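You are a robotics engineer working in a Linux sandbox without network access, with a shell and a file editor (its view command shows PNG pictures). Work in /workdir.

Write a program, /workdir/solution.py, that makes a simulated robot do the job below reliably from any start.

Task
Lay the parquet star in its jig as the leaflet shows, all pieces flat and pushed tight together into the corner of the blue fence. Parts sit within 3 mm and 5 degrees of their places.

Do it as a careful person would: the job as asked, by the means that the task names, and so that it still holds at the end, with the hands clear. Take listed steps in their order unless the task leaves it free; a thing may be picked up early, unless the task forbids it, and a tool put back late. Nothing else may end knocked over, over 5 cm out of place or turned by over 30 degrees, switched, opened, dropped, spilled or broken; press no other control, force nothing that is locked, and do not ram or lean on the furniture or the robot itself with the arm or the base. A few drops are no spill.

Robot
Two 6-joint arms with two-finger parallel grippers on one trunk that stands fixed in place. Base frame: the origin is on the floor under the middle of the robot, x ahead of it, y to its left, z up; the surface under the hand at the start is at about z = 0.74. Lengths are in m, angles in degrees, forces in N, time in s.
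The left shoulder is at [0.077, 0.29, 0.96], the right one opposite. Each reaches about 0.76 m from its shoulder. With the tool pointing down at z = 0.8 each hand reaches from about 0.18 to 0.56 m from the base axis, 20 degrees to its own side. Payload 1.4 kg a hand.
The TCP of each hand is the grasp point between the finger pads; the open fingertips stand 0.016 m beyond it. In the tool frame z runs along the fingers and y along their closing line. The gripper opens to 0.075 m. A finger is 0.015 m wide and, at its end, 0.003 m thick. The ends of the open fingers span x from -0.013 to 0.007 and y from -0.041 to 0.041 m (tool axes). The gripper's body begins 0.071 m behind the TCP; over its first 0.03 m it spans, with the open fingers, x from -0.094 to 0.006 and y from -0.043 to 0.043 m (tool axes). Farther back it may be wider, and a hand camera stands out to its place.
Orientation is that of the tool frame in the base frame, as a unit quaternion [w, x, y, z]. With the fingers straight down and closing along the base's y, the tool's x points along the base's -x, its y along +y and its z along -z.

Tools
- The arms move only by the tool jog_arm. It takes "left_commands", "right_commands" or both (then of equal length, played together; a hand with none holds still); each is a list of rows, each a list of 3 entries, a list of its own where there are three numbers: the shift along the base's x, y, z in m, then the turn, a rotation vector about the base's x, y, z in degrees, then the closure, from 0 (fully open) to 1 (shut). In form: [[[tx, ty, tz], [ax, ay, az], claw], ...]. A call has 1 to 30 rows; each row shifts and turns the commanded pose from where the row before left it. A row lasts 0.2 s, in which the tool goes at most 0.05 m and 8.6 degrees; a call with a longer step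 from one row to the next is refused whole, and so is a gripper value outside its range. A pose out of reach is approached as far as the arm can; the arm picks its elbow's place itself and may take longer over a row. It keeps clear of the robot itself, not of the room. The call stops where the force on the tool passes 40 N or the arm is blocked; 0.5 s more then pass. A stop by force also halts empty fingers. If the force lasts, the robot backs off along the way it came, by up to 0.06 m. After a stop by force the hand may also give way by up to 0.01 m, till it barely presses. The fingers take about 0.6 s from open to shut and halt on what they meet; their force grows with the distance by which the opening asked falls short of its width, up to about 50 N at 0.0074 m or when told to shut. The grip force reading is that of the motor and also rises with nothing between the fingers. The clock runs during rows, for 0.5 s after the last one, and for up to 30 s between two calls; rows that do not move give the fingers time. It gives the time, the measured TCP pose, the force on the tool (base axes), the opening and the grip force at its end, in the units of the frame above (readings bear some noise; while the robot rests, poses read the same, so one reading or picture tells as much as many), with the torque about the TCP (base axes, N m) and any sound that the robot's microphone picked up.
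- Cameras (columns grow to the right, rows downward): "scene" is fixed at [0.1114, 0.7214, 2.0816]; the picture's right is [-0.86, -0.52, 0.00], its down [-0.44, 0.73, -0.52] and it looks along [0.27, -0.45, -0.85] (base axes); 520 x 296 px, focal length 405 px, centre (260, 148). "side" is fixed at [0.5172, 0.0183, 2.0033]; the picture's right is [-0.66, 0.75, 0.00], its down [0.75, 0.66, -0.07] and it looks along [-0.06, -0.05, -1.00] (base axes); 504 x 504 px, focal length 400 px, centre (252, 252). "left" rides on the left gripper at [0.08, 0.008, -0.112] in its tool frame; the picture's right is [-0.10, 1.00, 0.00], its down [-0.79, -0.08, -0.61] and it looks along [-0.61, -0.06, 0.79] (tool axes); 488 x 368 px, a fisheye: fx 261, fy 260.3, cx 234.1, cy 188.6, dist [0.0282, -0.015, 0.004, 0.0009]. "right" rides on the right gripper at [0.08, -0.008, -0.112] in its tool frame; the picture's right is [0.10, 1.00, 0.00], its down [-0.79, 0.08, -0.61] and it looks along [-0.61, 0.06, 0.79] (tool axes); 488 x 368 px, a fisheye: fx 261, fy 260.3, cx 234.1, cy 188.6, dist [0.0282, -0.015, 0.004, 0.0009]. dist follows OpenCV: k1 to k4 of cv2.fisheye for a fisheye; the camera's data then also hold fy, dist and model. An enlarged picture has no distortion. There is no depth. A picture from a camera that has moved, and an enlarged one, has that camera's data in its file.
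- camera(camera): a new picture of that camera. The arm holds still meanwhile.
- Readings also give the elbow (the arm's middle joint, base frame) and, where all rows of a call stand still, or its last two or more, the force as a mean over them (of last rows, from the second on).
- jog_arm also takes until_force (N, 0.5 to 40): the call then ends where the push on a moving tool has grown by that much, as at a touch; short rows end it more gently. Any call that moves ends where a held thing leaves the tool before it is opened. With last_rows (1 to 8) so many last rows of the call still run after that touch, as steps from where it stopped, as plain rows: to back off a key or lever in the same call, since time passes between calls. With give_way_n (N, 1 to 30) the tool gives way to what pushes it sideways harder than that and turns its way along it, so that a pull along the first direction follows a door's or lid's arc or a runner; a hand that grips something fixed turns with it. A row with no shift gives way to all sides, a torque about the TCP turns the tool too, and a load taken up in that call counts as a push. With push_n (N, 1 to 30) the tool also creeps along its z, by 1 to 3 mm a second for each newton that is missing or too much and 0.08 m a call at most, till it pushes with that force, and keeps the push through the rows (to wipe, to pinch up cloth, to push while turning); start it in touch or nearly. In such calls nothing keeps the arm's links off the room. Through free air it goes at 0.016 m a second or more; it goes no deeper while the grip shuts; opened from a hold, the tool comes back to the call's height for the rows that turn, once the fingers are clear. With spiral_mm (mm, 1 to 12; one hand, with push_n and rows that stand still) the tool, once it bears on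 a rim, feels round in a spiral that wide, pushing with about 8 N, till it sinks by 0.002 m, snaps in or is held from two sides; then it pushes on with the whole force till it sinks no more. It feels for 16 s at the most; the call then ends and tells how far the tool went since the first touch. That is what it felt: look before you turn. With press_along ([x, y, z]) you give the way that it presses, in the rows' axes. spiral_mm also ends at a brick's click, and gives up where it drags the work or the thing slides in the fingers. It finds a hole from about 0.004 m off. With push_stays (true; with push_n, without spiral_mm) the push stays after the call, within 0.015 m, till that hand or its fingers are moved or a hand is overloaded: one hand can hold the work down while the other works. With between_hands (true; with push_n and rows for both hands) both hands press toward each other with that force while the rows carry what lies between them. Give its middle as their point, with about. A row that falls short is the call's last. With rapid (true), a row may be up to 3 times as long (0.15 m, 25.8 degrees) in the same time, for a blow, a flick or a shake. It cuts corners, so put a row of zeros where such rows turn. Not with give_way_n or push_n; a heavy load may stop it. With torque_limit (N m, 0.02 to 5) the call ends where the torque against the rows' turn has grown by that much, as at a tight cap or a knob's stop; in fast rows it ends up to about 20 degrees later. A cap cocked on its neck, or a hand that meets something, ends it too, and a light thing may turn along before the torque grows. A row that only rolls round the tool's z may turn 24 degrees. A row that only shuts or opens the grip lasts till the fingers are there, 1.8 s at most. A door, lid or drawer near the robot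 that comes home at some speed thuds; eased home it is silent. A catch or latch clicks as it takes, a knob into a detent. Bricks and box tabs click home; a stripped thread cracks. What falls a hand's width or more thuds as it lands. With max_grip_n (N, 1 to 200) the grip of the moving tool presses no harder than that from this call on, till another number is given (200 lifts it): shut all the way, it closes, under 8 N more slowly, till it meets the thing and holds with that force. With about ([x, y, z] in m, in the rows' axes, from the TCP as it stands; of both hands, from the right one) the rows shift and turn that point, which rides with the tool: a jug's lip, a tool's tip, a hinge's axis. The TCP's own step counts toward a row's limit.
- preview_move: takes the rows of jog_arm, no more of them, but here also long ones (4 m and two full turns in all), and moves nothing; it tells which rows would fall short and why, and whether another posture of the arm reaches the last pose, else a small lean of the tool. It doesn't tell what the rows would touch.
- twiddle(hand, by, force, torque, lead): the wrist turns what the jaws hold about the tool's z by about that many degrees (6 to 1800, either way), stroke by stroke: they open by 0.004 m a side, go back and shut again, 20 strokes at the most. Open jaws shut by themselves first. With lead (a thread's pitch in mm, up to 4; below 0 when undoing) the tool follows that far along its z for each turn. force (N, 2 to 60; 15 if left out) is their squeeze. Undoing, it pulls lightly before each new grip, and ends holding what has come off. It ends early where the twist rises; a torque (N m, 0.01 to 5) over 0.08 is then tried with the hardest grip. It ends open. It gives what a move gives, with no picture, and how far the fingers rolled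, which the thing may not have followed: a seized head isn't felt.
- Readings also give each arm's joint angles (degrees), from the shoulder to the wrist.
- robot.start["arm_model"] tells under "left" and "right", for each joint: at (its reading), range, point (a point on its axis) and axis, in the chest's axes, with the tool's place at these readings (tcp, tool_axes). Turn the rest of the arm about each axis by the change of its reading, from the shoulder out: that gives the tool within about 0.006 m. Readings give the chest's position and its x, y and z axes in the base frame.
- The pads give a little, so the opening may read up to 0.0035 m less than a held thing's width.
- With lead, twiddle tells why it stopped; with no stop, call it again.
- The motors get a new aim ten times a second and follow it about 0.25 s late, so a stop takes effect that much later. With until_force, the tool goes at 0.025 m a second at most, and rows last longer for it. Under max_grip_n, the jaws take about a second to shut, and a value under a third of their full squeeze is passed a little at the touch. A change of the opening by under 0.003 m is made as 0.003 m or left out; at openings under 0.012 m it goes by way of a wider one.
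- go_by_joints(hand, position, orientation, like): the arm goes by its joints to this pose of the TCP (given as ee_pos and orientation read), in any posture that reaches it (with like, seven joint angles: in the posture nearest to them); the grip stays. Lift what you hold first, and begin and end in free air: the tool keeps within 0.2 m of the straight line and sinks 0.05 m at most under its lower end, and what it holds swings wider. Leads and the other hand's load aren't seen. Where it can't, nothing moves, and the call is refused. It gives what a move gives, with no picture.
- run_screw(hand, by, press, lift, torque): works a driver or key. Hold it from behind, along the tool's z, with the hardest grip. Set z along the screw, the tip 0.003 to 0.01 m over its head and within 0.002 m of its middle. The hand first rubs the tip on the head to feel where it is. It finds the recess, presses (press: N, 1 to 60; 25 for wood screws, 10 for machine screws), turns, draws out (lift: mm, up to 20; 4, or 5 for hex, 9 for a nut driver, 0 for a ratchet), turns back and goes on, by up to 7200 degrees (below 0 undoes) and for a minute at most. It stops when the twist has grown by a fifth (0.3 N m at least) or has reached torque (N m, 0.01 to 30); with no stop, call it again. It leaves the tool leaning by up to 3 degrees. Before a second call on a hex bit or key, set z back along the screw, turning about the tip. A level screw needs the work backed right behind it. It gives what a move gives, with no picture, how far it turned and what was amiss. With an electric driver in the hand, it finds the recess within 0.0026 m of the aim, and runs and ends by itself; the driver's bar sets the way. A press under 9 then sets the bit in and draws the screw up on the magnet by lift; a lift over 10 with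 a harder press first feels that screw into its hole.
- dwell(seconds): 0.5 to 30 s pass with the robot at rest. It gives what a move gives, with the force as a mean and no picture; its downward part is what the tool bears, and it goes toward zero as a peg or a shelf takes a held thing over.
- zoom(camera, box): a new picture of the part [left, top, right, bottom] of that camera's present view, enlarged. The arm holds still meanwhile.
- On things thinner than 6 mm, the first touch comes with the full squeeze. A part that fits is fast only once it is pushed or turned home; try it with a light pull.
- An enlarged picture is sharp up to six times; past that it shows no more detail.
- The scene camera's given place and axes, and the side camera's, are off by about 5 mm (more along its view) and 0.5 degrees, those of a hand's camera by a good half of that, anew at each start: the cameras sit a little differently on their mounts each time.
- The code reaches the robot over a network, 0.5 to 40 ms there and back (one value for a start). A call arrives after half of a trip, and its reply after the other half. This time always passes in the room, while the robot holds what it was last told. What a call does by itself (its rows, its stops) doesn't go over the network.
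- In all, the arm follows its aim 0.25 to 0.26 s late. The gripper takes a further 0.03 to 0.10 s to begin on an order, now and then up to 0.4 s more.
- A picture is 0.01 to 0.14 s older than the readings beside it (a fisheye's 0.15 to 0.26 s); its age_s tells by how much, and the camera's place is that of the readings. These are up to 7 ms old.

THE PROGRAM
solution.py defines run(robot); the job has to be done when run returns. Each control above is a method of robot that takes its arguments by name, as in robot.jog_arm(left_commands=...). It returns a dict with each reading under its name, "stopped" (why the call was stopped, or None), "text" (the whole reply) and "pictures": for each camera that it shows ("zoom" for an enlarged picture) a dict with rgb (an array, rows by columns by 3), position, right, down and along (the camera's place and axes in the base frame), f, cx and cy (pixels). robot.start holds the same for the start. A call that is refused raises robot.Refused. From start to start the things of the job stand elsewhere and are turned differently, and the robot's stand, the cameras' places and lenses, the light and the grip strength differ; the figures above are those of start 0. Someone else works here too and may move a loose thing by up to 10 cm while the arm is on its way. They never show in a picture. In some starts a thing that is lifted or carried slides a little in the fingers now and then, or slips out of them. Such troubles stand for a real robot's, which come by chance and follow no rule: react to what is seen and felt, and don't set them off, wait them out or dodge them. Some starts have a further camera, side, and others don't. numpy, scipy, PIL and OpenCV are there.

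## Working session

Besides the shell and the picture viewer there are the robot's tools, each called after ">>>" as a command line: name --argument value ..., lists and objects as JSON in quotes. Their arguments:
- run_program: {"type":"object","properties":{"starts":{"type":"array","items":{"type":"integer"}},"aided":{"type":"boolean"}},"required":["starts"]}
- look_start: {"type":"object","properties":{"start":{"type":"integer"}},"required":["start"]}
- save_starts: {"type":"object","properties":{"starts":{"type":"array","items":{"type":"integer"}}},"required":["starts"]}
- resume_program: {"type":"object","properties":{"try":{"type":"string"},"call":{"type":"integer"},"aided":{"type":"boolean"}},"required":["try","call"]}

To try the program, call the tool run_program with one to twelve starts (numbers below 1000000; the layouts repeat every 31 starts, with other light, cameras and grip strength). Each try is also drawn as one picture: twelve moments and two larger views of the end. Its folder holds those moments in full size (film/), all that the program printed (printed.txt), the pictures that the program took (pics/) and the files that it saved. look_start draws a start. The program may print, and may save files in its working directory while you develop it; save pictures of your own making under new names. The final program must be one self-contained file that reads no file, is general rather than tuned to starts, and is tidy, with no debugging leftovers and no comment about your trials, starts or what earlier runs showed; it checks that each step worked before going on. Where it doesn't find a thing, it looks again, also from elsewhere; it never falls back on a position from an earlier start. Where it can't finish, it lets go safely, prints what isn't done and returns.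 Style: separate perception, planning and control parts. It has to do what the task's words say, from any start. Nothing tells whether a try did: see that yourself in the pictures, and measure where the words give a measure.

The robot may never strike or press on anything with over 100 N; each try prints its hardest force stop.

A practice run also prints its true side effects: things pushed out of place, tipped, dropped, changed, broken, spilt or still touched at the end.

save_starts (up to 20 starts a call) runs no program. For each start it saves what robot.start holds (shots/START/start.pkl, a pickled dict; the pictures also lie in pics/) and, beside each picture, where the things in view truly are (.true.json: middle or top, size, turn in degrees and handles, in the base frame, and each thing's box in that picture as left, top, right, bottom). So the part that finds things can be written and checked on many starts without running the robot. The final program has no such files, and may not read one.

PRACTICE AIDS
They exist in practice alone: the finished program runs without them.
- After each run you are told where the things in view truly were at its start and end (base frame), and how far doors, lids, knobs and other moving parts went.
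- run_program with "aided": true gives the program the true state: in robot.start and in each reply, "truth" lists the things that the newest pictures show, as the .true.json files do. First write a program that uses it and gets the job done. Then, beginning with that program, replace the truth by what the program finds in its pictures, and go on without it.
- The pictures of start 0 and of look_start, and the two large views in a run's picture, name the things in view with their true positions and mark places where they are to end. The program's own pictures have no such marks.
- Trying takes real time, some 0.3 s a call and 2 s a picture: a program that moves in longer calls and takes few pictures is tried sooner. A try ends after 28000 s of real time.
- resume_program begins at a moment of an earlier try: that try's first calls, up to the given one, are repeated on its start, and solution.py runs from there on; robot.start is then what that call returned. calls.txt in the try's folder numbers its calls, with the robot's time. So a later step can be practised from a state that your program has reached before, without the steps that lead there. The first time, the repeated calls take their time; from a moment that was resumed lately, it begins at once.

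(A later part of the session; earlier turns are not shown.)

```bash
cd /workdir && sed -n 341,680p src/d_world.py
```

```text
            greyest = colours[colours[:, 1:].sum(1) <= np.percentile(colours[:, 1:].sum(1), 60)]
            white = np.median(greyest, 0)
            self.white[hand] = 0.5 * (white + self.white.get(hand, white))
        view.colours = view.colours - self.white[hand]

    def search(self, view, shape, pose, level, reach, swing):
        """The best fit of a shape within reach and swing of a pose, if there is any."""
        margin = reach + shape.radius + 8 * MM
        plan = PlanView(view, pose[:2] - margin, pose[:2] + margin, level + shape.height)
        step = min(4 * DEG, 4 * MM / shape.radius)
        yaws = pose[2] + step * np.arange(-round(swing / step), round(swing / step) + 1)
        allowed = length(plan.grid - pose[:2]) < reach
        if reach > 40 * MM:
            allowed[::2] = allowed[:, ::2] = False
        return next(plan.best_poses(shape, allowed, yaws, lambda poses: 0.2 * (length(poses[:, :2] - pose[:2]) / reach) ** 2), None)

    def discover_jig(self, hand, view):
        pose = self.search(view, JIG, np.array([0.61, 0.1, 0]), TABLE, 0.22, 8 * DEG)
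        if pose is None or appraise(view, JIG, inverse(view.camera) @ lying(refine_pose(view, JIG, pose, TABLE, []), TABLE), [])[1] < 0.3:
            return False
        self.put_by(hand, self.add(JIG), pose, 2 * UNSURE)
        return True

    def apparent_shift(self, hand, thing):
        """How a thing seems to shift for a hand's camera with each of that arm's errors."""
        index = self.arms[hand]
        cameras = self.camera(hand, self.last_joints[hand], self.state[index] + 1e-6 * np.eye(len(index) + 1, len(index)))
        seen = flat_pose(cameras[-1] @ inverse(cameras) @ thing.frame)
        return wrap(seen[:-1] - seen[-1]).T / 1e-6

    def doubt(self, hand, thing):
        """The spread of a thing's pose as a hand's camera will see it."""
        index, slope = np.r_[self.arms[hand], thing.index], np.c_[self.apparent_shift(hand, thing), np.eye(3)]
        return np.sqrt(np.diag(slope @ self.covariance[np.ix_(index, index)] @ slope.T))

    def put_by(self, hand, thing, pose, spread):
        """Notes where a hand has seen or left a thing; the pose shares that arm's errors."""
        self.put(thing, pose, spread)
        slope = -self.apparent_shift(hand, thing)
        shared = slope @ self.covariance[self.arms[hand]]
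        own = np.diag(spread**2) + shared[:, self.arms[hand]] @ slope.T
        self.covariance[thing.index], self.covariance[:, thing.index] = shared, shared.T
        self.covariance[np.ix_(thing.index, thing.index)] = own

    def nearby(self, view):
        """The things that are near enough to a view's camera, and in its picture, to be measured."""
        cores = {thing: view.local(apply(thing.frame, raised(thing.shape.core, thing.shape.height))) for thing in self.things}
        return [thing for thing, core in cores.items() if length(core).min() < 0.48 and view.shows(core).mean() > 0.25]

    def match(self, hand, view, things):
        """For each of these things, the pose near the expected one at which it shows."""
        matches = {}
        for thing in things:
            spread = self.doubt(hand, thing)
            pose = self.search(view, thing.shape, thing.pose, thing.level, min(4 * MM + 3 * spread[:2].max(), 0.08),
                               min(2 * DEG + 2.5 * spread[2], 30 * DEG))
            if pose is not None:
                matches[thing] = pose
        return matches

    def align(self, hand, view, joints, matches, reaches):
        """The Kalman update, from the edges of the matched things."""
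        if not matches:
            return
        arm, things = self.arms[hand], list(matches)
        index = np.concatenate([arm] + [thing.index for thing in things])
        levels, shapes = [thing.level for thing in things], [thing.shape for thing in things]

        def model(state):
            poses = state[..., len(arm):].reshape(state.shape[:-1] + (-1, 3))
            return inverse(self.camera(hand, joints, state[..., :len(arm)]))[..., None, :, :] @ lying(poses, levels)

        mean, covariance = self.state[index], self.covariance[np.ix_(index, index)]
        guide = inverse(view.camera) @ lying(list(matches.values()), levels)
        edges = Edges.visible(view, shapes, guide)
        rough, _ = fit_edges(view, edges, model, mean, covariance, (60, 30, 12), guide=guide)
        state, narrowed = fit_edges(view, Edges.visible(view, shapes, model(rough)), model, mean, covariance, reaches, rough)
        gain = np.linalg.solve(covariance, self.covariance[index]).T
        self.state = self.state + gain @ (state - mean)
        self.covariance = self.covariance - gain @ (covariance - narrowed) @ gain.T
        self.covariance = (self.covariance + self.covariance.T) / 2
        view.camera = self.camera(hand, joints, self.state[arm])

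    def judge(self, hand, view, verdicts):
        """Notes which things the view bears out, follows those that have shifted, drops those gone."""
        for thing, (share, score) in verdicts.items():
            ends_unsure = thing.shape is STRIP and thing.level == TABLE
            if thing is not self.jig and share > 0.5 and (ends_unsure or score < max(SURE_SCORE, thing.score - 0.15)):
                score = self.follow(hand, view, thing, score)
            if thing is not self.jig and not (self.level_at(thing.pose[:2]) == thing.level and self.can_lie(thing.shape, thing.pose)):
                thing.present = False
            elif share > 0.3 and score > FAIR_SCORE:
                thing.sighted(score)
            elif share > 0.6 and thing is not self.jig:
                sight = view.camera[:3, 3] - thing.frame[:3, 3]
                plain_view = length(sight) < 0.36 and sight[2] > 0.72 * length(sight)
                doubtful = thing.sightings < 2
                thing.misses += (1 if plain_view else 0.4 * doubtful) * (1 if score < 0.3 or doubtful else 0.5)
                thing.present = thing.misses < 1

    def drop_doubles(self):
        """Where two pieces seem to lie in one place, there is only the one that was known first or shows better."""
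        for older, newer in itertools.combinations(self.pieces, 2):
            if older.present and newer.present and length(older.pose[:2] - newer.pose[:2]) < 0.1 and gap(older.outline, newer.outline) < -18 * MM:
                if older.shape is newer.shape and older.seen_at >= newer.seen_at:
                    newer.present = False
                elif older.seen_at == newer.seen_at == self.pictures:
                    min(older, newer, key=lambda piece: piece.score).present = False

    def follow(self, hand, view, piece, score):
        """Moves a piece to a pose close by that fits the view clearly better; gives its score."""
        pose = self.search(view, piece.shape, piece.pose, piece.level, 16 * MM, 20 * DEG)
        if pose is not None:
            solids = self.solids(view, but=piece)
            fit = fit_piece if piece.level == TABLE or piece.sightings < 5 else refine_pose
            pose = fit(view, piece.shape, pose, piece.level, solids)
            share, better = appraise(view, piece.shape, inverse(view.camera) @ lying(pose, piece.level), solids)
            if share > 0.4 and better > max(score + 0.08, FAIR_SCORE + 0.05):
                self.put_by(hand, piece, pose, UNSURE / 4)
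                return better
        return score

    def discover_pieces(self, hand, view):
        """Searches the part of the view that no known thing explains for pieces."""
        eye, board = view.camera[:2, 3], placed(BOARD_OUTLINE, self.jig.pose)
        low, high = np.maximum(eye - 0.36, TABLE_AREA[0]), np.minimum(eye + 0.36, TABLE_AREA[1])
        for level in (TABLE, BOARD):
            if level == BOARD:
                low, high = np.maximum(low, board.min(0) - 0.04), np.minimum(high, board.max(0) + 0.04)
            if (high - low).min() < 0.06:
                continue
            plan = PlanView(view, low, high, level + THICKNESS)
            free = (outside(plan.grid, board) < 0) == (level == BOARD)
            sight = view.camera[:3, 3] - raised(plan.grid, level + THICKNESS)
            free &= length(sight) < np.minimum(0.45, sight[..., 2] / np.sin(LEAST_ELEVATION))
            for piece in self.pieces:
                if piece.present:
                    free &= outside(plan.grid, piece.outline) > 2 * MM
            for shape in PIECE_SHAPES:
                self.discover(hand, view, plan, free, shape, level)

    def taken(self, level):
        """The outlines within which no further piece can lie at this level."""
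        fixed = [BOARD_OUTLINE] if level == TABLE else FENCES
        return [placed(part, self.jig.pose) for part in fixed] + [piece.outline for piece in self.pieces if piece.present]

    def discover(self, hand, view, plan, free, shape, level):
        places = plan.likely_places(shape, free)
        if not places.any():
            return
        yaws, taken = np.arange(0, shape.period, min(6 * DEG, 6 * MM / shape.radius)), self.taken(level)
        candidates = []
        for pose in itertools.islice(plan.best_poses(
                shape, places, yaws, lambda poses: least_gap(placed(shape.outline, poses), taken) < -12 * MM), 8):
            pose = fit_piece(view, shape, pose, level, self.solids(view))
            share, score = appraise(view, shape, inverse(view.camera) @ lying(pose, level), self.solids(view))
            if share > 0.7 and score > SURE_SCORE and (level == BOARD or self.on_table(view, shape, pose)):
                candidates.append((score, pose))
        for score, pose in sorted(candidates, key=lambda candidate: -candidate[0]):
            if least_gap(placed(shape.outline, pose), self.taken(level)) > -7 * MM and self.may_turn_up(shape, pose):
                piece = self.identify(shape, pose)
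                self.put_by(hand, piece, pose, UNSURE / 3)
                piece.sighted(score)

    def may_turn_up(self, shape, pose):
        """Whether a piece of this shape is missing, or may have been moved to pose from close by."""
        kin = [piece for piece in self.pieces if piece.shape is shape and piece.present and piece.sightings > 1]
        return len(kin) < PIECES_PER_SHAPE or any(
            piece.level == TABLE and piece.seen_at < self.pictures and length(piece.pose[:2] - pose[:2]) < 0.13 for piece in kin)

    def on_table(self, view, shape, pose):
        """Whether a pose is in the work area, or the ground that shows round it is mostly the table's."""
        if self.spots and outside(pose[:2], self.work_area) < 0:
            return True
        ring = view.local(raised(placed(along(closed(inset(shape.outline, -12 * MM)), 8 * MM)[0], pose), TABLE))
        ring = ring[view.shows(ring, self.solids(view) + [shape.planes @ inverse(lying(pose, TABLE)) @ view.camera])]
        if len(ring) < 8:
            return True
        colours = view.sample(view.pixels(ring))
        return np.mean((colours[:, 0] > -0.55) & (length(colours[:, 1:]) < 0.35)) > 0.62

    def identify(self, shape, pose):
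        """The piece that has turned up at pose: the nearest that was lost or is unsure, or else a new one."""
        def astray(piece):
            spread = np.sqrt(self.covariance[piece.index[:2], piece.index[:2]].max())
            return not piece.present or (piece.seen_at < self.pictures and length(piece.pose[:2] - pose[:2]) < 4.5 * spread)

        kin = [piece for piece in self.pieces if piece.shape is shape and not piece.in_hand and astray(piece)]
        return min(kin, key=lambda piece: length(piece.pose[:2] - pose[:2])) if kin else self.add(shape)


# ======================================================================================
# Perception: pieces that stand, lean or lie on others
# ======================================================================================

STRAY_STEPS = np.array([7, 6, 5, 4, 3, 2.2, 1.6, 1.2]) * MM
FLAT_BONUS = 0.055
TABLE_STRICTNESS = np.float32([2, 0.6, 0.6])
MIDDLE = np.array([0, 0, THICKNESS / 2])


def stands(frames):
    """Whether pieces at these frames stand on an edge."""
    return abs(frames[..., 2, 2]) < 0.5


@dataclass
class Stray:
    """Where a piece seems to rest, how well it shows there, and whether that is flat on table or board."""
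    frame: np.ndarray
    rate: float
    flat: bool

    @property
    def middle(self):
        return apply(self.frame, MIDDLE[None])[0]

    @property
    def standing(self):
        return stands(self.frame)


class StraySearch:
    """Looks for a piece, turned any way, in several views at once. Its frames are those of the piece's middle."""

    def __init__(self, world, views, piece, centre, reach):
        self.world, self.piece, self.centre, self.reach = world, piece, centre, reach
        margin = reach + piece.shape.radius + 0.04
        self.plans = [PlanView(view, centre - margin, centre + margin, BOARD + THICKNESS / 2) for view in views]
        self.evidence, self.covers = zip(*map(self.unexplained, self.plans))
        self.grains = [self.own_grain(plan) for plan in self.plans]
        ground = world.ground(self.plans[0].grid, piece)
        self.ground, self.props = (morph(ground, np.ones((3, 3))).ravel() for morph in (cv2.erode, cv2.dilate))
        self.points = piece.shape.edge_points[::2] - MIDDLE
        self.tangents, self.weights = piece.shape.edge_tangents[::2], piece.shape.edge_weights[::2]
        self.faces = piece.shape.planes[0] @ frame(MIDDLE)
        self.on_face = abs(self.points @ self.faces[:, :3].T + self.faces[:, 3]) < 0.01 * MM
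        self.skin = np.vstack([raised(piece.shape.core, z) for z in (-6 * MM, 6 * MM)])

    def unexplained(self, plan):
        """How much each pixel looks like the piece and unlike what is known to be there, and the
        height below which another piece hides everything there."""
        board = plan.silhouette(placed(BOARD_OUTLINE, self.world.jig.pose), BOARD, BOARD)
        expected, cover = likeness(plan.colours * TABLE_STRICTNESS, np.zeros(3), SHADE) * ~board, np.zeros(board.shape)
        for other in self.world.pieces:
            if other.present and other is not self.piece:
                top = other.level + THICKNESS
                covered = plan.silhouette(other.outline, other.level, top)
                expected[covered] = np.maximum(expected[covered], likeness(plan.colours[covered], other.shape.colour, SHADE))
                cover[plan.silhouette(other.outline, top, top)] = top - 3 * MM
                board &= ~covered
        expected[board] = likeness(plan.colours[board], BOARD_COLOUR, SHADE)
        evidence = likeness(plan.colours, self.piece.shape.colour, SHADE) * (1 - 0.7 * expected) * plan.seen
        return np.float32(evidence), cover.ravel()

    def own_grain(self, plan):
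        """A plan's edges. For a strip, those of fence and leaflet count less, as the shade by them looks like one."""
        jig = self.world.jig
        known = plan.silhouette(self.world.leaflet.outline(jig), TABLE, BOARD)
        for fence in FENCES:
            known |= plan.silhouette(placed(inset(fence, -3 * MM), jig.pose), TABLE, BOARD + FENCE_HEIGHT)
        return plan.grain * np.float32(1 - 0.6 * (self.piece.shape is STRIP) * known.reshape(-1, 1))

    def settle(self, frames):
        """Lets frames down onto whatever lies under them."""
        points = apply(frames, self.points)
        frames[:, 2, 3] += (self.ground[self.plans[0].index(points[..., :2])] - points[..., 2]).max(1)
        return frames

    def lay_flat(self, frames):
        poses = flat_pose(frames)
        on_board = outside(poses[:, :2], placed(BOARD_OUTLINE, self.world.jig.pose)) < 0
        return lying(poses, np.where(on_board, BOARD, TABLE) + THICKNESS / 2)

    def support(self, frames):
        """How well the views bear out the piece's edges, and its colour, at each frame."""
        points, ahead, skin = (apply(frames, part) for part in (self.points, self.points + MM * self.tangents, self.skin))
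        edges, colour, shown = np.zeros((3, len(frames)))
        for plan, evidence, grain, cover in zip(self.plans, self.evidence, self.grains, self.covers):
            here = plan.shadow(points)
            run, at, inner = plan.shadow(ahead) - here, plan.index(here), plan.index(plan.shadow(skin))
            facing = np.float32(inverse(frames) @ np.r_[plan.eye, 1] @ self.faces.T > 0) @ self.on_face.T
            weights = np.interp(facing, (0, 1, 2), (0, 1, 0.4)) * self.weights * (0.1 + (points[..., 2] > cover[at]))
            edges -= np.average((grain[at] * direction(2 * bearing(run))).sum(-1), 1, weights)
            colour += np.average(evidence.ravel()[inner], 1, 0.1 + (skin[..., 2] > cover[inner]))
            shown += plan.seen.ravel()[inner].mean(1)
        return np.array([edges, colour]) / (0.6 * shown + 0.4 * len(self.plans))

    def implausibility(self, frames):
        """A cost for frames that are buried, balance on an edge, gainsay the fingers, or were seen to in vain."""
        index = self.plans[0].index
        skin, props = apply(frames, self.skin), self.props[index(apply(frames, self.points)[..., :2])]
        buried = (self.ground[index(skin[..., :2])] > skin[..., 2]).mean(1)
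        lean = np.arccos(np.minimum(-frames[:, 2, :3] @ self.faces[:, :3].T, 1).max(1))
        cost = 3 * buried + 0.07 * np.minimum(lean / (10 * DEG), 1) * (np.ptp(props, axis=1) == 0)
        if self.piece.on_edge is not None:
            cost += 0.3 * (stands(frames) != self.piece.on_edge)
        for outline in self.piece.seen_to:
            cost += 0.08 * (outside(frames[:, :2, 3], outline) < 10 * MM)
        return cost + np.maximum(length(frames[:, :2, 3] - self.centre) - self.reach, 0) / 0.05

    def rate(self, frames):
        edges, colour = self.support(frames)
        return edges + colour + np.minimum(colour - 0.55, 0) - self.implausibility(frames)

    def guesses(self, count):
        """Random frames, most of them where the views agree on the piece's colour."""
        rng, grid = self.world.rng, self.plans[0].grid.reshape(-1, 2)
        above = raised(grid, self.ground + 15 * MM)
        places = [plan.index(plan.shadow(above)) for plan in self.plans]
        colour = sum(cv2.GaussianBlur(evidence, (0, 0), 3).ravel()[at] for evidence, at in zip(self.evidence, places))
        odds = (colour / (0.5 + sum(plan.seen.ravel()[at] for plan, at in zip(self.plans, places)))) ** 6 + 1e-12
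        odds *= length(grid - self.centre) < self.reach
        odds[outside(grid, self.world.leaflet.outline(self.world.jig)) < 0] *= 1e-6
        yaw, spin = rng.uniform(0, 2 * np.pi, (2, count))
        spin = rng.normal(0, 3 * DEG, count) + np.pi * (spin > np.pi) if self.piece.shape is STRIP else spin
        lean = np.clip(rng.uniform(-15, 110, count), 0, 90) * DEG
        return frame(above[rng.choice(len(odds), count, p=odds / odds.sum())], turn(2, yaw) @ turn(0, lean) @ turn(2, spin))

    def climb(self, frames, rest):
        """The best frame near these, and its rate; rest(frames) puts them on the ground."""
        rng, frames = self.world.rng, rest(frames)
        rates, levers = self.rate(frames), np.r_[1, 1, 1, np.hypot(*abs(self.points).max(0)[[[1, 2, 0], [2, 0, 1]]])]
        for count, step in zip(2 ** np.arange(len(STRAY_STEPS), 0, -1), STRAY_STEPS):
            jiggles = step * rng.normal(0, 1, (count, 2048 // count, 6)) * rng.random((count, 2048 // count, 1))
            jiggles[:, 0] = 0
            tries = rest((frames[np.argsort(-rates)[:count], None] @ nudge(jiggles / levers)).reshape(-1, 4, 4))
            rates = self.rate(tries).reshape(count, -1)
            frames, rates = tries.reshape(count, -1, 4, 4)[np.arange(count), rates.argmax(1)], rates.max(1)
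        return frames[rates.argmax()], rates.max()

    def best(self):
        """The likeliest way that the piece rests; it counts as flat unless another way shows clearly better."""
        free, free_rate = self.climb(self.guesses(5000), self.settle)
        flat, flat_rate = self.climb(np.concatenate([self.guesses(2000), [free, self.piece.frame]]), self.lay_flat)
        if flat_rate + FLAT_BONUS > free_rate and self.world.can_lie(self.piece.shape, flat_pose(flat)):
            return Stray(flat @ frame(-MIDDLE), flat_rate, True)
        return Stray(free @ frame(-MIDDLE), free_rate, False)
```

```bash
cd /workdir && cat src/h_job.py
```

```text
from g_control import *

# ======================================================================================
# The job
# ======================================================================================

# Views of the table for the left hand, mirrored for the right: x, y, z, heading, tilt.
SURVEY = [(0.45, 0.17, 0.93, -20, 10), (0.52, 0.15, 0.91, -35, 18), (0.60, 0.34, 0.93, 0, 28), (0.50, 0.36, 0.93, 0, 10),
          (0.38, 0.18, 0.93, -10, 0), (0.38, 0.45, 0.93, 5, 0), (0.26, 0.36, 0.95, 0, 0)]
WIDER_SURVEY = [(0.26, 0.14, 0.93, -25, 0), (0.26, 0.56, 0.93, 25, 0), (0.40, 0.57, 0.91, 25, 10), (0.53, 0.52, 0.90, 20, 24),
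                (0.63, 0.40, 0.88, -5, 35), (0.60, 0.20, 0.90, -20, 32), (0.50, 0.30, 0.90, -50, 15), (0.36, 0.02, 0.92, -30, 5)]
PARKED = (0.26, 0.42, 0.95, 0, 0)
# The error that a laid piece may keep, by the number of tries that did not lessen it.
ALLOWANCES = np.array([1.5, 1.8, 2.4, 2.4, 2.4, 2.4, 3, 3, 4]) * MM
STEPS_PER_SLOT = 90
# Where a lost piece is sought, and how clearly it has to show after each of these views.
SEEK_OFFSETS, SEEK_REACH = 0.08 * np.array([(0, 0), (-1, 0), (0, 1), (1, 0), (0, -1)]), 0.14
SEEK_RATES = (1.5, 1.3, 1.2, 1.05, 0.8)


def sided(hand, view):
    x, y, z, heading, tilt = view
    return posture((x, y * HANDS[hand], z), heading * HANDS[hand] * DEG, tilt * DEG)


class Unfinished(Exception):
    """The job cannot be brought to its end."""


class Job:
    def __init__(self, robot):
        self.world = World(robot.start)
        self.arms = {hand: Arm(robot, self.world, hand) for hand in HANDS}
        self.arm = self.arms["right"]
        self.rng = np.random.default_rng(0)
        self.laid = {}
        self.setbacks = Counter()
        self.handled = None

    def use(self, hand):
        """Makes this the working arm, with the other out of its way."""
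        if hand != self.arm.hand:
            self.park(self.arm)
            self.arm = self.arms[hand]
        return self.arm

    def park(self, arm):
        goal = sided(arm.hand, PARKED)
        if length(goal[:3] - arm.posture[:3]) > 0.1:
            arm.travel(goal)

    # ---- looking

    def all_found(self):
        return all(self.world.count(shape) >= PIECES_PER_SHAPE for shape in PIECE_SHAPES)

    def survey(self):
        for hand in HANDS:
            arm = self.use(hand)
            for index, view in enumerate(SURVEY):
                arm.travel(sided(hand, view), MAX_OPENING)
                picture = arm.look(calibrate=index == 0)
                if self.world.jig and index < 4:
                    self.world.leaflet.watch(picture, self.world.jig)
        self.search_table(WIDER_SURVEY)
        if not self.world.jig:
            raise Unfinished("the jig was not found")
        self.world.note_area()

    def search_table(self, views):
        """Looks from more places, each time a little differently, till every piece is found."""
        for hand in sorted(HANDS, key=lambda hand: hand != self.arm.hand):
            for view in views:
                if self.all_found():
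                    return
                self.use(hand).travel(sided(hand, view + self.rng.uniform(-1, 1, 5) * (0.015, 0.03, 0.01, 12, 2)))
                self.arm.look()

    def inspect(self, hand, piece, near=None, shunned=()):
        """Looks at where a piece should be, from elsewhere if need be; tells whether it lies flat there."""
        tried, top = [], piece.top
        for _ in range(3):
            view = self.look_at(hand, piece.top if piece.present else top, near, [*shunned, *tried])
            tried.append(self.arm.posture)
            if piece.seen_at < self.world.pictures:
                self.world.loosen(piece, UNSURE / 2)
            elif not self.world.surprised:
                break
        piece.present &= piece.seen_at > self.world.pictures - len(tried) and not piece.on_edge
        if piece.present and piece.score < CLEAR_SCORE and piece.on_edge is None:
            piece.present = self.lies_flat(piece, view)
        part_overlaps(self.world)
        return piece.present

    def lies_flat(self, piece, view):
        """Checks a piece that does not show clearly, as it may lean or lie on others."""
        views, tried, top = [view], [], piece.top
        while not StraySearch(self.world, views, piece, top.mean(0)[:2], 30 * MM).best().flat:
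            if len(views) == 3:
                return False
            tried.append(self.arm.posture)
            views.append(self.look_at(self.arm.hand, top, shunned=tried))
        return True

    def look_at(self, hand, corners, near=None, shunned=(), distance=0.19):
        arm = self.use(hand)
        arm.travel(viewpoint(self.world, hand, corners, arm.posture if near is None else near, shunned, distance))
        return arm.look()

    def nearest_hand(self, point):
        return min(HANDS, key=lambda hand: length(point[:2] - shoulder(hand)[:2]) - 0.08 * (hand == self.arm.hand))

    def seek(self, piece):
        """Looks all round where a piece was last, and sees to it that it lies flat."""
        top, views = piece.top, []
        for offset, least_rate in zip(SEEK_OFFSETS + self.rng.normal(0, 0.02 * piece.searches, SEEK_OFFSETS.shape), SEEK_RATES):
            corners = top + (*offset, 0)
            views.append(self.look_at(self.nearest_hand(corners.mean(0)), corners, distance=0.26))
            if piece.present:
                top = piece.top
                if piece.score > CLEAR_SCORE and not piece.on_edge or self.inspect(self.arm.hand, piece):
                    return
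            elif not self.world.is_missing(piece):
                return
            stray = StraySearch(self.world, views, piece, top.mean(0)[:2], SEEK_REACH).best()
            if stray.rate > least_rate and self.see_to(piece, stray):
                return
        piece.searches += 1

    def just_seen(self, hand, piece):
        """Whether this hand's last picture, taken close by, showed the piece."""
        return (hand == self.arm.hand and piece.seen_at == self.world.pictures
                and length(self.arm.posture[:2] - piece.pose[:2]) < 0.12)

    def checked(self, planner):
        """A plan that is made, or made anew, after a close look with the hand that is to act."""
        plan = planner(tuple(HANDS), None)
        if plan is None or self.just_seen(plan.hand, plan.piece):
            return plan, plan is None
        if not self.inspect(plan.hand, plan.piece, plan.posture):
            return None, False
        return planner((plan.hand,), plan.piece), False

    # ---- acting

    def carry(self, plan):
        """Carries a piece and tells whether it was put down where planned."""
        arm, piece, self.handled = self.use(plan.hand), plan.piece, plan.piece
        if not arm.pick(plan):
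            self.world.loosen(piece, UNSURE / 2)
            self.inspect(plan.hand, piece)
            return False
        done = arm.put_down(plan.goal)
        if done:
            arm.let_go(UNSURE / 4)
        else:
            arm.put_back()
        return self.inspect(plan.hand, piece) and done

    def push(self, plan):
        arm, self.handled = self.use(plan.hand), plan.piece
        pushed = arm.drag(plan) if plan.drag else arm.push(plan)
        for piece, pose in plan.outcome.items():
            way = misfit(piece.shape, pose, piece.pose)
            if pushed:
                self.world.state[piece.index] = pose
            slack = (1.5 * MM if piece is plan.piece else 0.3 * MM) + 0.25 * way
            self.world.loosen(piece, slack * np.array([1, 1, 1.5 / piece.shape.radius]))
        self.inspect(plan.hand, plan.piece)

    def see_to(self, piece, stray):
        """Looks at a stray piece from two sides, then rakes or lifts it unless it lies flat.

        Tells whether it was there and anything could be done.
        """
        plan = None if stray.flat else plan_remedy(self.world, piece, stray, self.rng)
        hand, corners = plan.hand if plan else self.nearest_hand(stray.middle), apply(stray.frame, piece.shape.corners)
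        corners[:, 2] = corners[:, 2].max()
        views = [self.look_at(hand, corners, plan and plan.posture)]
        views.append(self.look_at(hand, corners, shunned=[self.arm.posture]))
        stray = StraySearch(self.world, views, piece, stray.middle[:2], 40 * MM).best()
        if stray.rate < SEEK_RATES[-1]:
            return False
        self.world.put_by(hand, piece, flat_pose(stray.frame), UNSURE / 4)
        if stray.flat and self.inspect(hand, piece):
            return True
        piece.present = False
        plan = plan_remedy(self.world, piece, stray, self.rng, [hand])
        if plan is None:
            return False
        piece.seen_to.append(piece.outline)
        if isinstance(plan, Rake):
            self.arm.rake(plan)
            pose, piece.on_edge = np.r_[stray.middle[:2] + 0.8 * plan.stroke, piece.pose[2]], None
        else:
            pose = flat_pose(self.arm.rescue(plan, piece, stray) @ frame(MIDDLE))
        self.world.put(piece, pose)
        piece.present, self.handled = False, piece
        return True

    # ---- the pattern

    def target(self, slot):
        """A slot's pose in the jig's frame for now."""
        if slot.leeway:
            later = SLOTS[SLOTS.index(slot) + 2]
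            if later not in self.laid or self.error(later) > 3 * MM:
                return slot.pose - (slot.leeway, 0, 0)
        return slot.pose

    def error(self, slot):
        return misfit(slot.shape, relative(self.world.jig.pose, self.laid[slot].pose), self.target(slot))

    def tolerance(self, slot):
        return 1.0 if self.target(slot) is slot.pose else 3.0

    def loose_pieces(self):
        return [piece for piece in self.world.pieces if piece.present and piece not in self.laid.values()]

    def in_the_way(self, slot, margin):
        """The loose pieces that lie on the board within a margin of a slot."""
        outline = placed(slot.shape.outline, compose(self.world.jig.pose, slot.pose))
        return [piece for piece in self.loose_pieces() if piece.level == BOARD and gap(piece.outline, outline) < margin]

    def fetch(self, pieces):
        """Pushes one of these pieces toward where it can be gripped."""
        def lack(piece):
            others = [other.outline for other in self.world.pieces if other.present and other is not piece]
            return grip_lack(piece.shape, piece.pose, np.array(others), 0) + 10 * MM * self.setbacks[piece]

        piece = min(pieces, key=lack)
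        self.setbacks[piece] += 1
        margin = min(10 + 4 * self.setbacks[piece], 30) * MM
        plan, _ = self.checked(lambda hands, _: plan_fetch(self.world, piece, margin, self.rng, hands) if piece.present else None)
        if plan:
            self.push(plan)

    def move(self, pieces, target):
        """Takes one step toward having one of these pieces at target, or off the board with none.

        Gives the piece once it has been put down there.
        """
        def planner(hands, chosen):
            plans = [plan_carry(self.world, piece, target, self.rng, hands, 2.5 * MM if self.setbacks[piece] < 5 else MM)
                     for piece in ([chosen] if chosen else pieces)]
            return min(filter(None, plans), key=lambda plan: plan.cost + self.setbacks[plan.piece] / 2, default=None)

        plan, hopeless = self.checked(planner)
        if hopeless:
            self.fetch(pieces)
        elif plan and self.carry(plan):
            return plan.piece if plan.final else None
        elif plan:
            self.setbacks[plan.piece] += 1
        return None

    def search_everywhere(self, slot):
        """Searches the whole table for a piece that this slot lacks, and again where it was lost."""
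        self.setbacks[slot.shape] += 1
        if self.setbacks[slot.shape] > 5:
            raise Unfinished(f"a {slot.shape.name} is nowhere to be seen")
        self.search_table(SURVEY + WIDER_SURVEY)
        for piece in self.world.pieces:
            if piece.shape is slot.shape and self.world.is_missing(piece):
                piece.seen_to.clear()
                self.seek(piece)

    def fill(self, slot):
        """Takes one step toward having a piece at this slot."""
        kin = [piece for piece in self.loose_pieces() if piece.shape is slot.shape]
        place, in_the_way = compose(self.world.jig.pose, slot.pose), self.in_the_way(slot, 45 * MM)
        nearly_there = [piece for piece in in_the_way if piece in kin and misfit(slot.shape, piece.pose, place) < 25 * MM]
        if not kin:
            self.search_everywhere(slot)
        elif nearly_there:
            self.laid[slot] = nearly_there[0]
        elif any(piece not in kin for piece in in_the_way) or len(in_the_way) > 1:
            self.move(in_the_way, None)
        elif piece := self.move(in_the_way or kin, self.target(slot)):
            self.laid[slot] = piece

    def lay_anew(self, slot):
        """Tries to lift a piece that pushing does not seat, and to put it down again."""
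        piece = self.laid.pop(slot)
        for _ in range(3):
            if piece.present and self.move([piece], self.target(slot)):
                self.laid[slot] = piece
                return

    def excess(self, slot):
        """A laid piece's error as a share of what it may keep."""
        return self.error(slot) / self.tolerance(slot) / ALLOWANCES[min(self.setbacks[slot], len(ALLOWANCES) - 1)]

    def tighten(self):
        """Takes one step toward having the laid pieces in their places; tells whether any was left."""
        def planner(hands, _):
            targets = {piece: (compose(self.world.jig.pose, self.target(slot)), 0.6 * MM * self.tolerance(slot) ** 1.5)
                       for slot, piece in self.laid.items() if piece.present}
            return plan_seating(self.world, targets, self.rng, hands)

        worst = max(self.laid, key=self.excess)
        if self.excess(worst) < 1:
            return False
        errors = {slot: self.error(slot) for slot in self.laid}
        plan, hopeless = self.checked(planner)
        if plan:
            self.push(plan)
        elif hopeless:
            self.world.loosen(self.laid[worst], UNSURE / 8)
            self.inspect(self.arm.hand, self.laid[worst], shunned=[self.arm.posture])
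        if max(error - self.error(slot) for slot, error in errors.items() if error > errors[worst] / 2) < 0.6 * MM + errors[worst] / 10:
            self.setbacks[worst] += 1
            if self.setbacks[worst] % 4 == 0 and self.excess(worst) > 1:
                self.lay_anew(worst)
        return True

    def account_for_all(self):
        """Takes one step toward knowing where every piece lies; tells whether any was left.

        The piece that was handled last comes first, since it may hide others.
        """
        missing = [piece for piece in self.world.pieces if not piece.present and (
            piece in self.laid.values() or self.world.is_missing(piece) and not piece.searches)]
        if not missing:
            return False
        piece = self.handled if self.handled in missing else missing[0]
        if piece in self.laid.values():
            piece.present = piece is not self.handled
            if not (piece.present and self.inspect(self.arm.hand, piece)):
                self.laid = {slot: other for slot, other in self.laid.items() if other is not piece}
        else:
            self.seek(piece)
        return True

    def complete(self, slots):
        """Works till these slots are filled and tight."""
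        for _ in range(STEPS_PER_SLOT):
            if self.account_for_all():
                continue
            self.laid = {slot: piece for slot, piece in self.laid.items() if piece.level == BOARD}
            empty = [slot for slot in slots if slot not in self.laid]
            intruders = [piece for slot in self.laid for piece in self.in_the_way(slot, -4 * MM)]
            if intruders:
                self.move(intruders, None)
            elif empty:
                self.fill(empty[0])
            elif not self.tighten():
                return
        raise Unfinished(f"piece {len(slots)} of {len(SLOTS)} ({slots[-1].shape.name}) could not be laid")

    def review(self):
        """Looks over the whole star anew, from several sides."""
        for piece in self.laid.values():
            self.world.loosen(piece, UNSURE / 10)
        for slot in SLOTS:
            self.setbacks[slot] = 0
            if slot.shape is SQUARE:
                piece = self.laid[slot]
                self.inspect("left" if slot.pose[1] > -PANEL / 2 else "right", piece)

    def do(self):
        self.survey()
        for count in range(1, len(SLOTS) + 1):
            self.complete(SLOTS[:count])
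        self.review()
        self.complete(SLOTS)

    def undone(self):
        """The pieces that are not in their places, by their numbers in the order of laying."""
        return [f"{number} ({slot.shape.name})" for number, slot in enumerate(SLOTS, 1)
                if slot not in self.laid or self.error(slot) > 3 * MM]

    def withdraw(self):
        """Puts back what is still held and takes the hands out of the way."""
        self.arm.recover()
        if self.arm.load:
            self.arm.put_back()
        self.park(self.arm)


def run(robot):
    job = Job(robot)
    try:
        job.do()
    except Exception as trouble:
        print(f"Stopped: {trouble}.")
    undone = job.undone()
    print(f"Not in place: pieces {', '.join(undone)}." if undone else "The parquet star is laid.")
    try:
        job.withdraw()
    except robot.Refused as refusal:
        print(f"The hand could not be taken away: {refusal}")
```

```bash
cd /workdir && ls shots | head -50; ls shots/0 shots/0/pics; cat shots/0/pics/000_scene.true.json | head -60; ls runs/039_start120 | head -30; ls runs/039_start120/pics | head; ls pics | head -50
```

```text
0
1
10
11
12
13
14
15
16
17
18
19
2
20
21
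22
23
24
25
26
27
28
29
3
30
4
5
6
7
8
9
shots/0:
pics
start.pkl

shots/0/pics:
000_left.json
000_left.png
000_left.true.json
000_right.json
000_right.png
000_right.true.json
000_scene.json
000_scene.png
000_scene.true.json
000_side.json
000_side.png
000_side.true.json
{"time_s": 0.0, "things": [{"name": "maple diamond", "centre": [0.348, 0.192, 0.749], "size": [0.101, 0.042, 0.019], "yaw": -89.0, "tilt": 0, "foot_top_z": [0.74, 0.759], "box": [271, 192, 284, 216]}, {"name": "walnut diamond", "centre": [0.294, -0.284, 0.749], "size": [0.101, 0.042, 0.019], "yaw": -91.0, "tilt": 0, "foot_top_z": [0.74, 0.759], "box": [341, 107, 352, 126]}, {"name": "maple diamond", "centre": [0.3, -0.109, 0.749], "size": [0.101, 0.042, 0.019], "yaw": -67.0, "tilt": 0, "foot_top_z": [0.74, 0.759]}, {"name": "walnut diamond", "centre": [0.452, -0.273, 0.749], "size": [0.101, 0.042, 0.019], "yaw": -81.0, "tilt": 0, "foot_top_z": [0.74, 0.759], "box": [306, 93, 316, 109]}, {"name": "maple diamond", "centre": [0.326, -0.421, 0.749], "size": [0.101, 0.042, 0.019], "yaw": -84.0, "tilt": 0, "foot_top_z": [0.74, 0.759], "box": [348, 81, 358, 100]}, {"name": "walnut diamond", "centre": [0.294, 0.362, 0.749], "size": [0.101, 0.042, 0.019], "yaw": -44.0, "tilt": 0, "foot_top_z": [0.74, 0.759], "box": [261, 238, 273, 267]}, {"name": "maple diamond", "centre": [0.39, -0.42, 0.749], "size": [0.101, 0.042, 0.019], "yaw": -92.0, "tilt": 0, "foot_top_z": [0.74, 0.759], "box": [333, 76, 345, 94]}, {"name": "walnut diamond", "centre": [0.405, 0.343, 0.749], "size": [0.101, 0.042, 0.019], "yaw": -89.0, "tilt": 0, "foot_top_z": [0.74, 0.759], "box": [234, 218, 249, 244]}, {"name": "oak square", "centre": [0.423, 0.159, 0.749], "size": [0.055, 0.055, 0.019], "yaw": -91.0, "tilt": 0, "foot_top_z": [0.74, 0.759],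 "box": [254, 177, 274, 197]}, {"name": "cherry triangle", "centre": [0.48, 0.324, 0.749], "size": [0.077, 0.038, 0.019], "yaw": 0.0, "tilt": 0, "foot_top_z": [0.74, 0.759], "box": [220, 206, 239, 221]}, {"name": "ash border strip", "centre": [0.551, 0.271, 0.749], "size": [0.243, 0.028, 0.019], "yaw": -90.0, "tilt": 0, "foot_top_z": [0.74, 0.759], "box": [200, 170, 239, 225]}, {"name": "oak square", "centre": [0.571, -0.252, 0.749], "size": [0.055, 0.055, 0.019], "yaw": -137.0, "tilt": 0, "foot_top_z": [0.74, 0.759], "box": [275, 87, 291, 102]}, {"name": "cherry triangle", "centre": [0.477, -0.382, 0.749], "size": [0.077, 0.038, 0.019], "yaw": -25.0, "tilt": 0, "foot_top_z": [0.74, 0.759], "box": [313, 74, 326, 88]}, {"name": "ash border strip", "centre": [0.562, -0.43, 0.749], "size": [0.243, 0.028, 0.019], "yaw": 91.0, "tilt": 0, "foot_top_z": [0.74, 0.759], "box": [289, 48, 316, 87]}, {"name": "oak square", "centre": [0.467, 0.24, 0.749], "size": [0.055, 0.055, 0.019], "yaw": -103.0, "tilt": 0, "foot_top_z": [0.74, 0.759], "box": [231, 188, 253, 210]}, {"name": "cherry triangle", "centre": [0.509, 0.457, 0.749], "size": [0.077, 0.038, 0.019], "yaw": -157.0, "tilt": 0, "foot_top_z": [0.74, 0.759], "box": [185, 238, 208, 252]}]}1.jpg
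10.jpg
100.jpg
101.jpg
102.jpg
103.jpg
104.jpg
105.jpg
106.jpg
107.jpg
108.jpg
109.jpg
11.jpg
110.jpg
111.jpg
112.jpg
113.jpg
114.jpg
115.jpg
116.jpg
117.jpg
118.jpg
119.jpg
12.jpg
120.jpg
121.jpg
122.jpg
123.jpg
124.jpg
125.jpg
000_left.json
000_left.png
000_right.json
000_right.png
000_scene.json
000_scene.png
000_side.json
000_side.png
005_left.json
005_left.png
```

```bash
cd /workdir && cat src/e_slide.py src/g_control.py
```

```text
from d_world import *

# ======================================================================================
# Planning: how pieces slide when the fingertips push them
# ======================================================================================

SLIDE_STEP = 2 * MM
WOOD_FRICTION, FINGER_FRICTION = 0.5, 0.35
FRICTION_RADIUS = 0.78
FINGER_MOBILITY = 0.3
LONGEST_STRETCH = 5 * MM


def contacts(first, second):
    """For pairs of quadrilaterals: their gap, the normal toward the second, and the two points
    at which they meet first, with the gaps there."""
    rows = np.arange(len(first))
    both = np.stack([first, second], 1)
    across = normals(both)
    apart = ((across @ both[:, ::-1].swapaxes(-1, -2)).min(-1) - (across * both).sum(-1)).reshape(-1, 8)
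    side, face = np.divmod(apart.argmax(1), 4)
    normal, start = across[rows, side, face], both[rows, side, face]
    facing = (across[rows, 1 - side] * normal[:, None]).sum(-1).argmin(1)
    ends = both[rows[:, None], 1 - side[:, None], (facing[:, None] + (0, 1)) % 4]
    span = length(both[rows, side, (face + 1) % 4] - start)[:, None]
    run = cross(normal[:, None], ends - start[:, None])
    kept = np.clip(run, 0, span)
    share = (kept - run[:, :1]) / np.minimum(run[:, 1:] - run[:, :1], -1e-9)
    points = ends[:, :1] + np.clip(share, 0, 1)[..., None] * (ends[:, 1:] - ends[:, :1])
    gaps = ((points - start[:, None]) * normal[:, None]).sum(-1) + (abs(share - 0.5) > 0.502)
    return apart.max(1), normal * (1 - 2 * side)[:, None], points, gaps


def contact_forces(jacobian, mobility, slack, friction, forces, rounds=40):
    """Normal and frictional forces that keep the contacts from closing further."""
    response = (jacobian.multiply(mobility) @ jacobian.T).tocsr()
    rate = 1 / (abs(response) @ np.ones(len(slack)) + 1e-9)
    ahead, count = forces, len(friction)
    for _ in range(rounds):
        new = ahead - rate * (response @ ahead + slack)
        new[:count] = np.maximum(new[:count], 0)
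        new[count:] = np.clip(new[count:], -friction * new[:count], friction * new[:count])
        ahead, forces = new + 0.8 * (new - forces), new
    return forces


def slide(shapes, poses, walls, prints, ways, steps, grippiness=1.0, parting=0.0):
    """Simulates pushes side by side and gives the poses as (push, step, piece, pose).

    Each push moves a pair of finger prints, held by a spring, along its way. Overlaps at the start
    are kept unless they are less than `parting`.
    """
    pushes, count = len(ways), len(shapes)
    outlines = np.array([shape.outline for shape in shapes] + list(walls))
    local = np.concatenate([np.broadcast_to(outlines, (pushes,) + outlines.shape), prints], 1)
    bodies = count + 2
    owner = np.r_[np.arange(count), [count] * len(walls), count + 1, count + 1].astype(int)
    state = np.tile(np.vstack([poses, np.zeros((2, 3))]), (pushes, 1, 1))
    mobility = [SQUARE.area / shape.area * np.array([1, 1, (FRICTION_RADIUS * shape.radius) ** -2]) for shape in shapes]
    mobility = np.tile(np.r_[np.ravel(mobility), 0, 0, 0, FINGER_MOBILITY, FINGER_MOBILITY, 0], pushes)
    radii = np.array([shape.radius for shape in shapes] + [0, 0])
    first, second = np.array([(i, j) for i, j in itertools.combinations(range(len(owner)), 2)
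                              if owner[i] != owner[j]]).T
    by_finger = owner[second] == count + 1
    friction = np.where(by_finger, FINGER_FRICTION, WOOD_FRICTION) * np.broadcast_to(grippiness, pushes)[:, None]
    resting = placed(local[0], state[0, owner])
    at_rest = np.where(by_finger, 0, gap(resting[first], resting[second]))
    apart, overlap = np.tile(at_rest, (pushes, 1)), at_rest * (at_rest < -parting)
    awake = np.tile((np.arange(bodies) == count + 1) | (parting > 0), (pushes, 1))
    forces = np.zeros((2, pushes, len(first), 2))
    history = [state[:, :count]]
    for step in range(1, steps + 1):
        push, pair = np.nonzero((apart < 2 * SLIDE_STEP) & (awake[:, owner[first]] | awake[:, owner[second]]))
        corners = [placed(local[push, part[pair]], state[push, owner[part[pair]]]) for part in (first, second)]
        apart[push, pair], normal, points, gaps = contacts(*corners)
        row, end = np.nonzero(gaps < 2 * SLIDE_STEP)
        push, pair = push[row], pair[row]
        meeting = owner[np.c_[first[pair], second[pair]]]
        levers = points[row, end, None] - state[push[:, None], meeting, :2]
        axes = np.stack([normal[row], normal[row, ::-1] * (-1, 1)])[:, :, None] * np.array([[-1], [1]])
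        entries = np.concatenate([axes, cross(levers, axes)[..., None]], -1)
        columns = np.broadcast_to(3 * (bodies * push[:, None] + meeting)[..., None] + np.arange(3), entries.shape)
        jacobian = sparse.csr_matrix((entries.ravel(), columns.ravel(), np.arange(0, entries.size + 1, 6)),
                                     shape=(2 * len(row), state.size))
        move = np.zeros_like(state)
        stretch = step * SLIDE_STEP * ways - state[:, -1, :2]
        move[:, -1, :2] = stretch * np.minimum(1, LONGEST_STRETCH / length(stretch))[:, None]
        slack = jacobian @ move.ravel() + np.r_[gaps[row, end] - overlap[pair], np.zeros(len(row))]
        found = contact_forces(jacobian, mobility, slack, friction[push, pair], forces[:, push, pair, end].ravel())
        forces[:] = 0
        forces[:, push, pair, end] = found.reshape(2, -1)
        move += (mobility * (jacobian.T @ found)).reshape(state.shape)
        state = state + move
        swept = length(move[..., :2]) + abs(move[..., 2]) * radii
        awake |= swept > 0.02 * MM
        apart -= swept[:, owner[first]] + swept[:, owner[second]]
        history.append(state[:, :count])
    return np.stack(history, 1)


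def part_overlaps(world):
    """Shifts the estimates of pieces on the board that reach a little into each other or the fence."""
    pieces = [piece for piece in world.pieces if piece.present and piece.level == BOARD]
    if pieces:
        fences, no_fingers = [placed(fence, world.jig.pose) for fence in FENCES], np.array([[box(8, 9, 8, 9)] * 2])
        poses = slide([piece.shape for piece in pieces], [piece.pose for piece in pieces], fences,
                      no_fingers, np.array([(1.0, 0)]), 3, grippiness=0, parting=3 * MM)[0, -1]
        for piece, pose in zip(pieces, poses):
            world.loosen(piece, pose - piece.pose)
            world.state[piece.index] = pose
from f_plan import *

# ======================================================================================
# Control: moving an arm, gripping, putting down and pushing
# ======================================================================================

ROWS_PER_CALL = 30
BLOCKED = 6 * MM


class Arm:
    """Moves one arm so that its tool truly follows postures, as far as the world knows its errors."""

    def __init__(self, robot, world, hand):
        self.robot, self.world, self.hand = robot, world, hand
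        self.take(robot.start)
        self.aim, self.asked, self.load = self.reading, self.opening, None
        self.posture, self.aim_known = self.present_posture(), True

    def take(self, reply):
        self.reading, self.opening = read_tool(reply, self.hand), reply[self.hand + "_gripper_width"]

    @property
    def tool(self):
        return self.world.tool(self.hand, self.reading)

    @property
    def lag(self):
        """How far the fingertips are from where they were sent."""
        return fingertips(self.tool) - self.posture[:3]

    def present_posture(self):
        return upright_posture(self.tool)

    def play(self, postures, rest=1):
        """Sends the tool through postures, a row each, and tells whether it got to the end."""
        closure, rows = float(np.clip(1 - self.asked / MAX_OPENING, 0, 1)), []
        if len(postures):
            self.posture = postures[-1]
            for aim in forward(self.hand, within_limits(self.world.joints_for(self.hand, tool_frame(postures)))):
                shift, spin = aim[:3, 3] - self.aim[:3, 3], rotation_vector(aim[:3, :3] @ self.aim[:3, :3].T) / DEG
                parts = 1 + int(max(length(shift) / 0.049, length(spin) / 8.5))
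                rows += [[(shift / parts).tolist(), (spin / parts).tolist(), closure]] * parts
                self.aim = aim
        rows += [[[0, 0, 0], [0, 0, 0], closure]] * rest
        for first in range(0, len(rows), ROWS_PER_CALL):
            reply = self.robot.jog_arm(**{self.hand + "_commands": rows[first:first + ROWS_PER_CALL]})
            self.take(reply)
            if reply["stopped"]:
                self.recover()
                return False
        return True

    def recover(self):
        """After a stop the robot aims at where the tool has come to rest."""
        self.take(self.robot.dwell(seconds=1))
        self.aim, self.posture, self.aim_known = self.reading, self.present_posture(), False

    def straight(self, goal, stride=9 * MM, rest=1):
        return self.play(line(self.posture, goal, stride), rest)

    def travel(self, goal, opening=None):
        """Rises clear of the pieces and goes to a posture in free air."""
        top = cruising(self.posture, self.load)
        rise = line(self.posture, top, 12 * MM) if top[2] > self.posture[2] + MM else np.zeros((0, 6))
        if opening is not None and abs(opening - self.asked) > MM:
            if len(rise) and not self.play(rise, 0):
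                return False
            rise, self.asked = rise[:0], opening
        if not self.play(np.vstack([rise, route(self.world, self.hand, top, goal, self.load)]), 2):
            return False
        astray = length(self.reading[:3, 3] - self.aim[:3, 3])
        if astray > (9 * MM if self.aim_known else 3 * MM):
            self.aim = self.reading
            self.straight(self.posture, rest=2)
        self.aim_known = True
        return True

    def lower(self, goal):
        """Comes down to a posture and tells whether nothing was in the way."""
        free = self.straight(goal) and self.lag[2] < BLOCKED
        if not free:
            self.world.mishaps.append(goal)
        return free

    def set_opening(self, opening):
        self.asked = opening
        self.play([])

    def look(self, calibrate=False):
        view = View(self.robot.camera(camera=self.hand)["pictures"][self.hand])
        if calibrate:
            self.world.calibrate_mount(self.hand, view, self.opening)
        self.world.observe(self.hand, view, self.reading, self.opening, self.load)
        return view

    def grip(self, piece):
        """Shuts the fingers and tells whether they met anything; their opening shows which way up a strip is."""
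        self.set_opening(0)
        met = self.opening > THICKNESS / 2
        if met and piece.shape is STRIP:
            piece.on_edge = bool(self.opening < (THICKNESS + BORDER) / 2 - MM)
        return met

    def holds(self, shape):
        return -5 * MM < self.opening - GRIP_WIDTH[shape] < 2.5 * MM

    def pick(self, plan):
        """Grips a piece; if that fails, the fingers are open again."""
        if not (self.travel(cruising(plan.posture), plan.opening) and self.lower(plan.posture)):
            return False
        planned = tool_frame(plan.posture)
        slip = (inverse(self.tool) @ planned)[:3, 3] * (1, 0, 1)
        if not (self.grip(plan.piece) and self.holds(plan.piece.shape)):
            self.world.mishaps.append(plan.posture)
            self.set_opening(plan.opening)
            return False
        self.load = Load(plan.piece, frame(slip) @ inverse(planned) @ plan.piece.frame, plan.posture)
        plan.piece.present, plan.piece.in_hand = False, True
        return True

    def put_down(self, goal):
        """Lowers the load to a pose in the jig's frame, and tells whether it got there."""
        def there():
            pose = compose(self.world.jig.pose, goal)
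            return holding(self.load, pose, self.world.level_at(pose[:2]))

        for _ in range(2):
            if not (self.travel(cruising(there(), self.load)) and self.holds(self.load.piece.shape)):
                return False
            self.look()
            if length(there()[:2] - self.posture[:2]) > 1.5 * MM:
                self.straight(cruising(there(), self.load))
            if self.lower(shifted(there(), (0, 0, -MM))):
                return True
        return False

    def put_back(self):
        """Returns the load, if it is still there, to where it was taken."""
        if self.holds(self.load.piece.shape):
            self.travel(cruising(self.load.origin, self.load))
            self.lower(self.load.origin)
        if not self.holds(self.load.piece.shape):
            self.load.piece.on_edge = None
        self.let_go(2 * UNSURE)

    def let_go(self, spread):
        """Opens the fingers a little and notes that the load lies under them."""
        load, self.load = self.load, None
        self.world.put_by(self.hand, load.piece, flat_pose(self.tool @ load.grasp), spread)
        load.piece.sightings, load.piece.seen_to = 2, []
        self.set_opening(GRIP_WIDTH[load.piece.shape] + 2 * RELEASE)

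    def push(self, plan):
        """Makes a push and draws back from the piece; tells whether the fingers got down to it."""
        if not (self.travel(cruising(plan.posture), plan.opening) and self.lower(plan.posture)):
            return False
        way = plan.stroke / max(length(plan.stroke), MM)
        if self.straight(shifted(plan.posture, plan.stroke), 6 * MM):
            back = min(4 * MM - min(self.lag[:2] @ way, 0), length(plan.stroke))
            self.straight(shifted(self.posture, -back * way), rest=0)
        return True

    def drag(self, plan):
        """Draws a piece along by its top; the arm's give sets the force."""
        planned_at = plan.piece.pose
        if not self.travel(cruising(plan.posture), plan.opening):
            return False
        self.look()
        touch = shifted(plan.posture, (plan.piece.pose - planned_at)[:2])
        self.world.mishaps.append(plan.posture)
        depth = np.interp(length(touch[:2] - shoulder(self.hand)[:2]), (0.4, 0.7), (5 * MM, 15 * MM))
        if not (self.straight(cruising(touch)) and self.straight(shifted(touch, (0, 0, -depth)))):
            return False
        return self.straight(shifted(self.posture, plan.stroke), 6 * MM)

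    def rake(self, plan):
        """Like a push, but the fingers come from higher up and go back there."""
        if self.travel(shifted(plan.posture, RISE), 0) and self.lower(plan.posture):
            self.straight(shifted(plan.posture, plan.stroke), 6 * MM)
            self.world.mishaps.append(plan.posture)
        self.straight(shifted(self.posture, RISE))

    def rescue(self, plan, piece, stray):
        """Lifts a stray piece and lets it down elsewhere; gives the frame at which it was left."""
        at = stray.frame
        if self.travel(shifted(plan.posture, RISE), plan.opening) and self.lower(plan.posture):
            self.world.mishaps.append(plan.posture)
            if self.grip(piece) and bool(piece.on_edge) == plan.rolls:
                self.load = Load(piece, inverse(self.tool) @ at, plan.posture)
                at = self.set_down(plan)
            else:
                self.set_opening(plan.opening)
        self.straight(shifted(self.posture, RISE))
        return at

    def set_down(self, plan):
        """Takes a rescued piece to its place and lets it go; gives its frame at that moment."""
        if self.straight(shifted(plan.posture, RISE / 2)) and self.travel(cruising(plan.goal, self.load)):
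            self.lower(plan.goal)
        at, self.load.piece.on_edge, self.load = self.tool @ self.load.grasp, None, None
        self.set_opening(BORDER if plan.rolls else plan.opening)
        if plan.rolls:
            self.straight(retreated(self.posture), 6 * MM)
        return at
```

```bash
cd /workdir && python -c "
import cv2,numpy as np,glob
ims=[cv2.imread(f'runs/039_start120/pics/{n}') for n in sorted(__import__('os').listdir('runs/039_start120/pics')) if n.endswith('png')][:12]
ims=[cv2.resize(i,(488,368)) for i in ims]
cv2.imwrite('/tmp/a.png',np.vstack([np.hstack(ims[i:i+4]) for i in (0,4,8)]))
"; ls runs/039_start120/pics | grep png | head -14; ls -d runs/* | wc -l; ls -d runs/* | sed 's/.*start//' | sort -n | uniq | awk '{print $1%31}' | sort -n | uniq | tr '\n' ' '
```

```text
000_left.png
000_right.png
000_scene.png
000_side.png
005_left.png
007_left.png
010_left.png
012_left.png
015_left.png
018_left.png
020_left.png
023_right.png
026_right.png
028_right.png
99
0 2 3 4 5 6 7 8 9 10 11 12 13 14 15 16 17 18 19 20 21 22 23 24 25 27 29 
```

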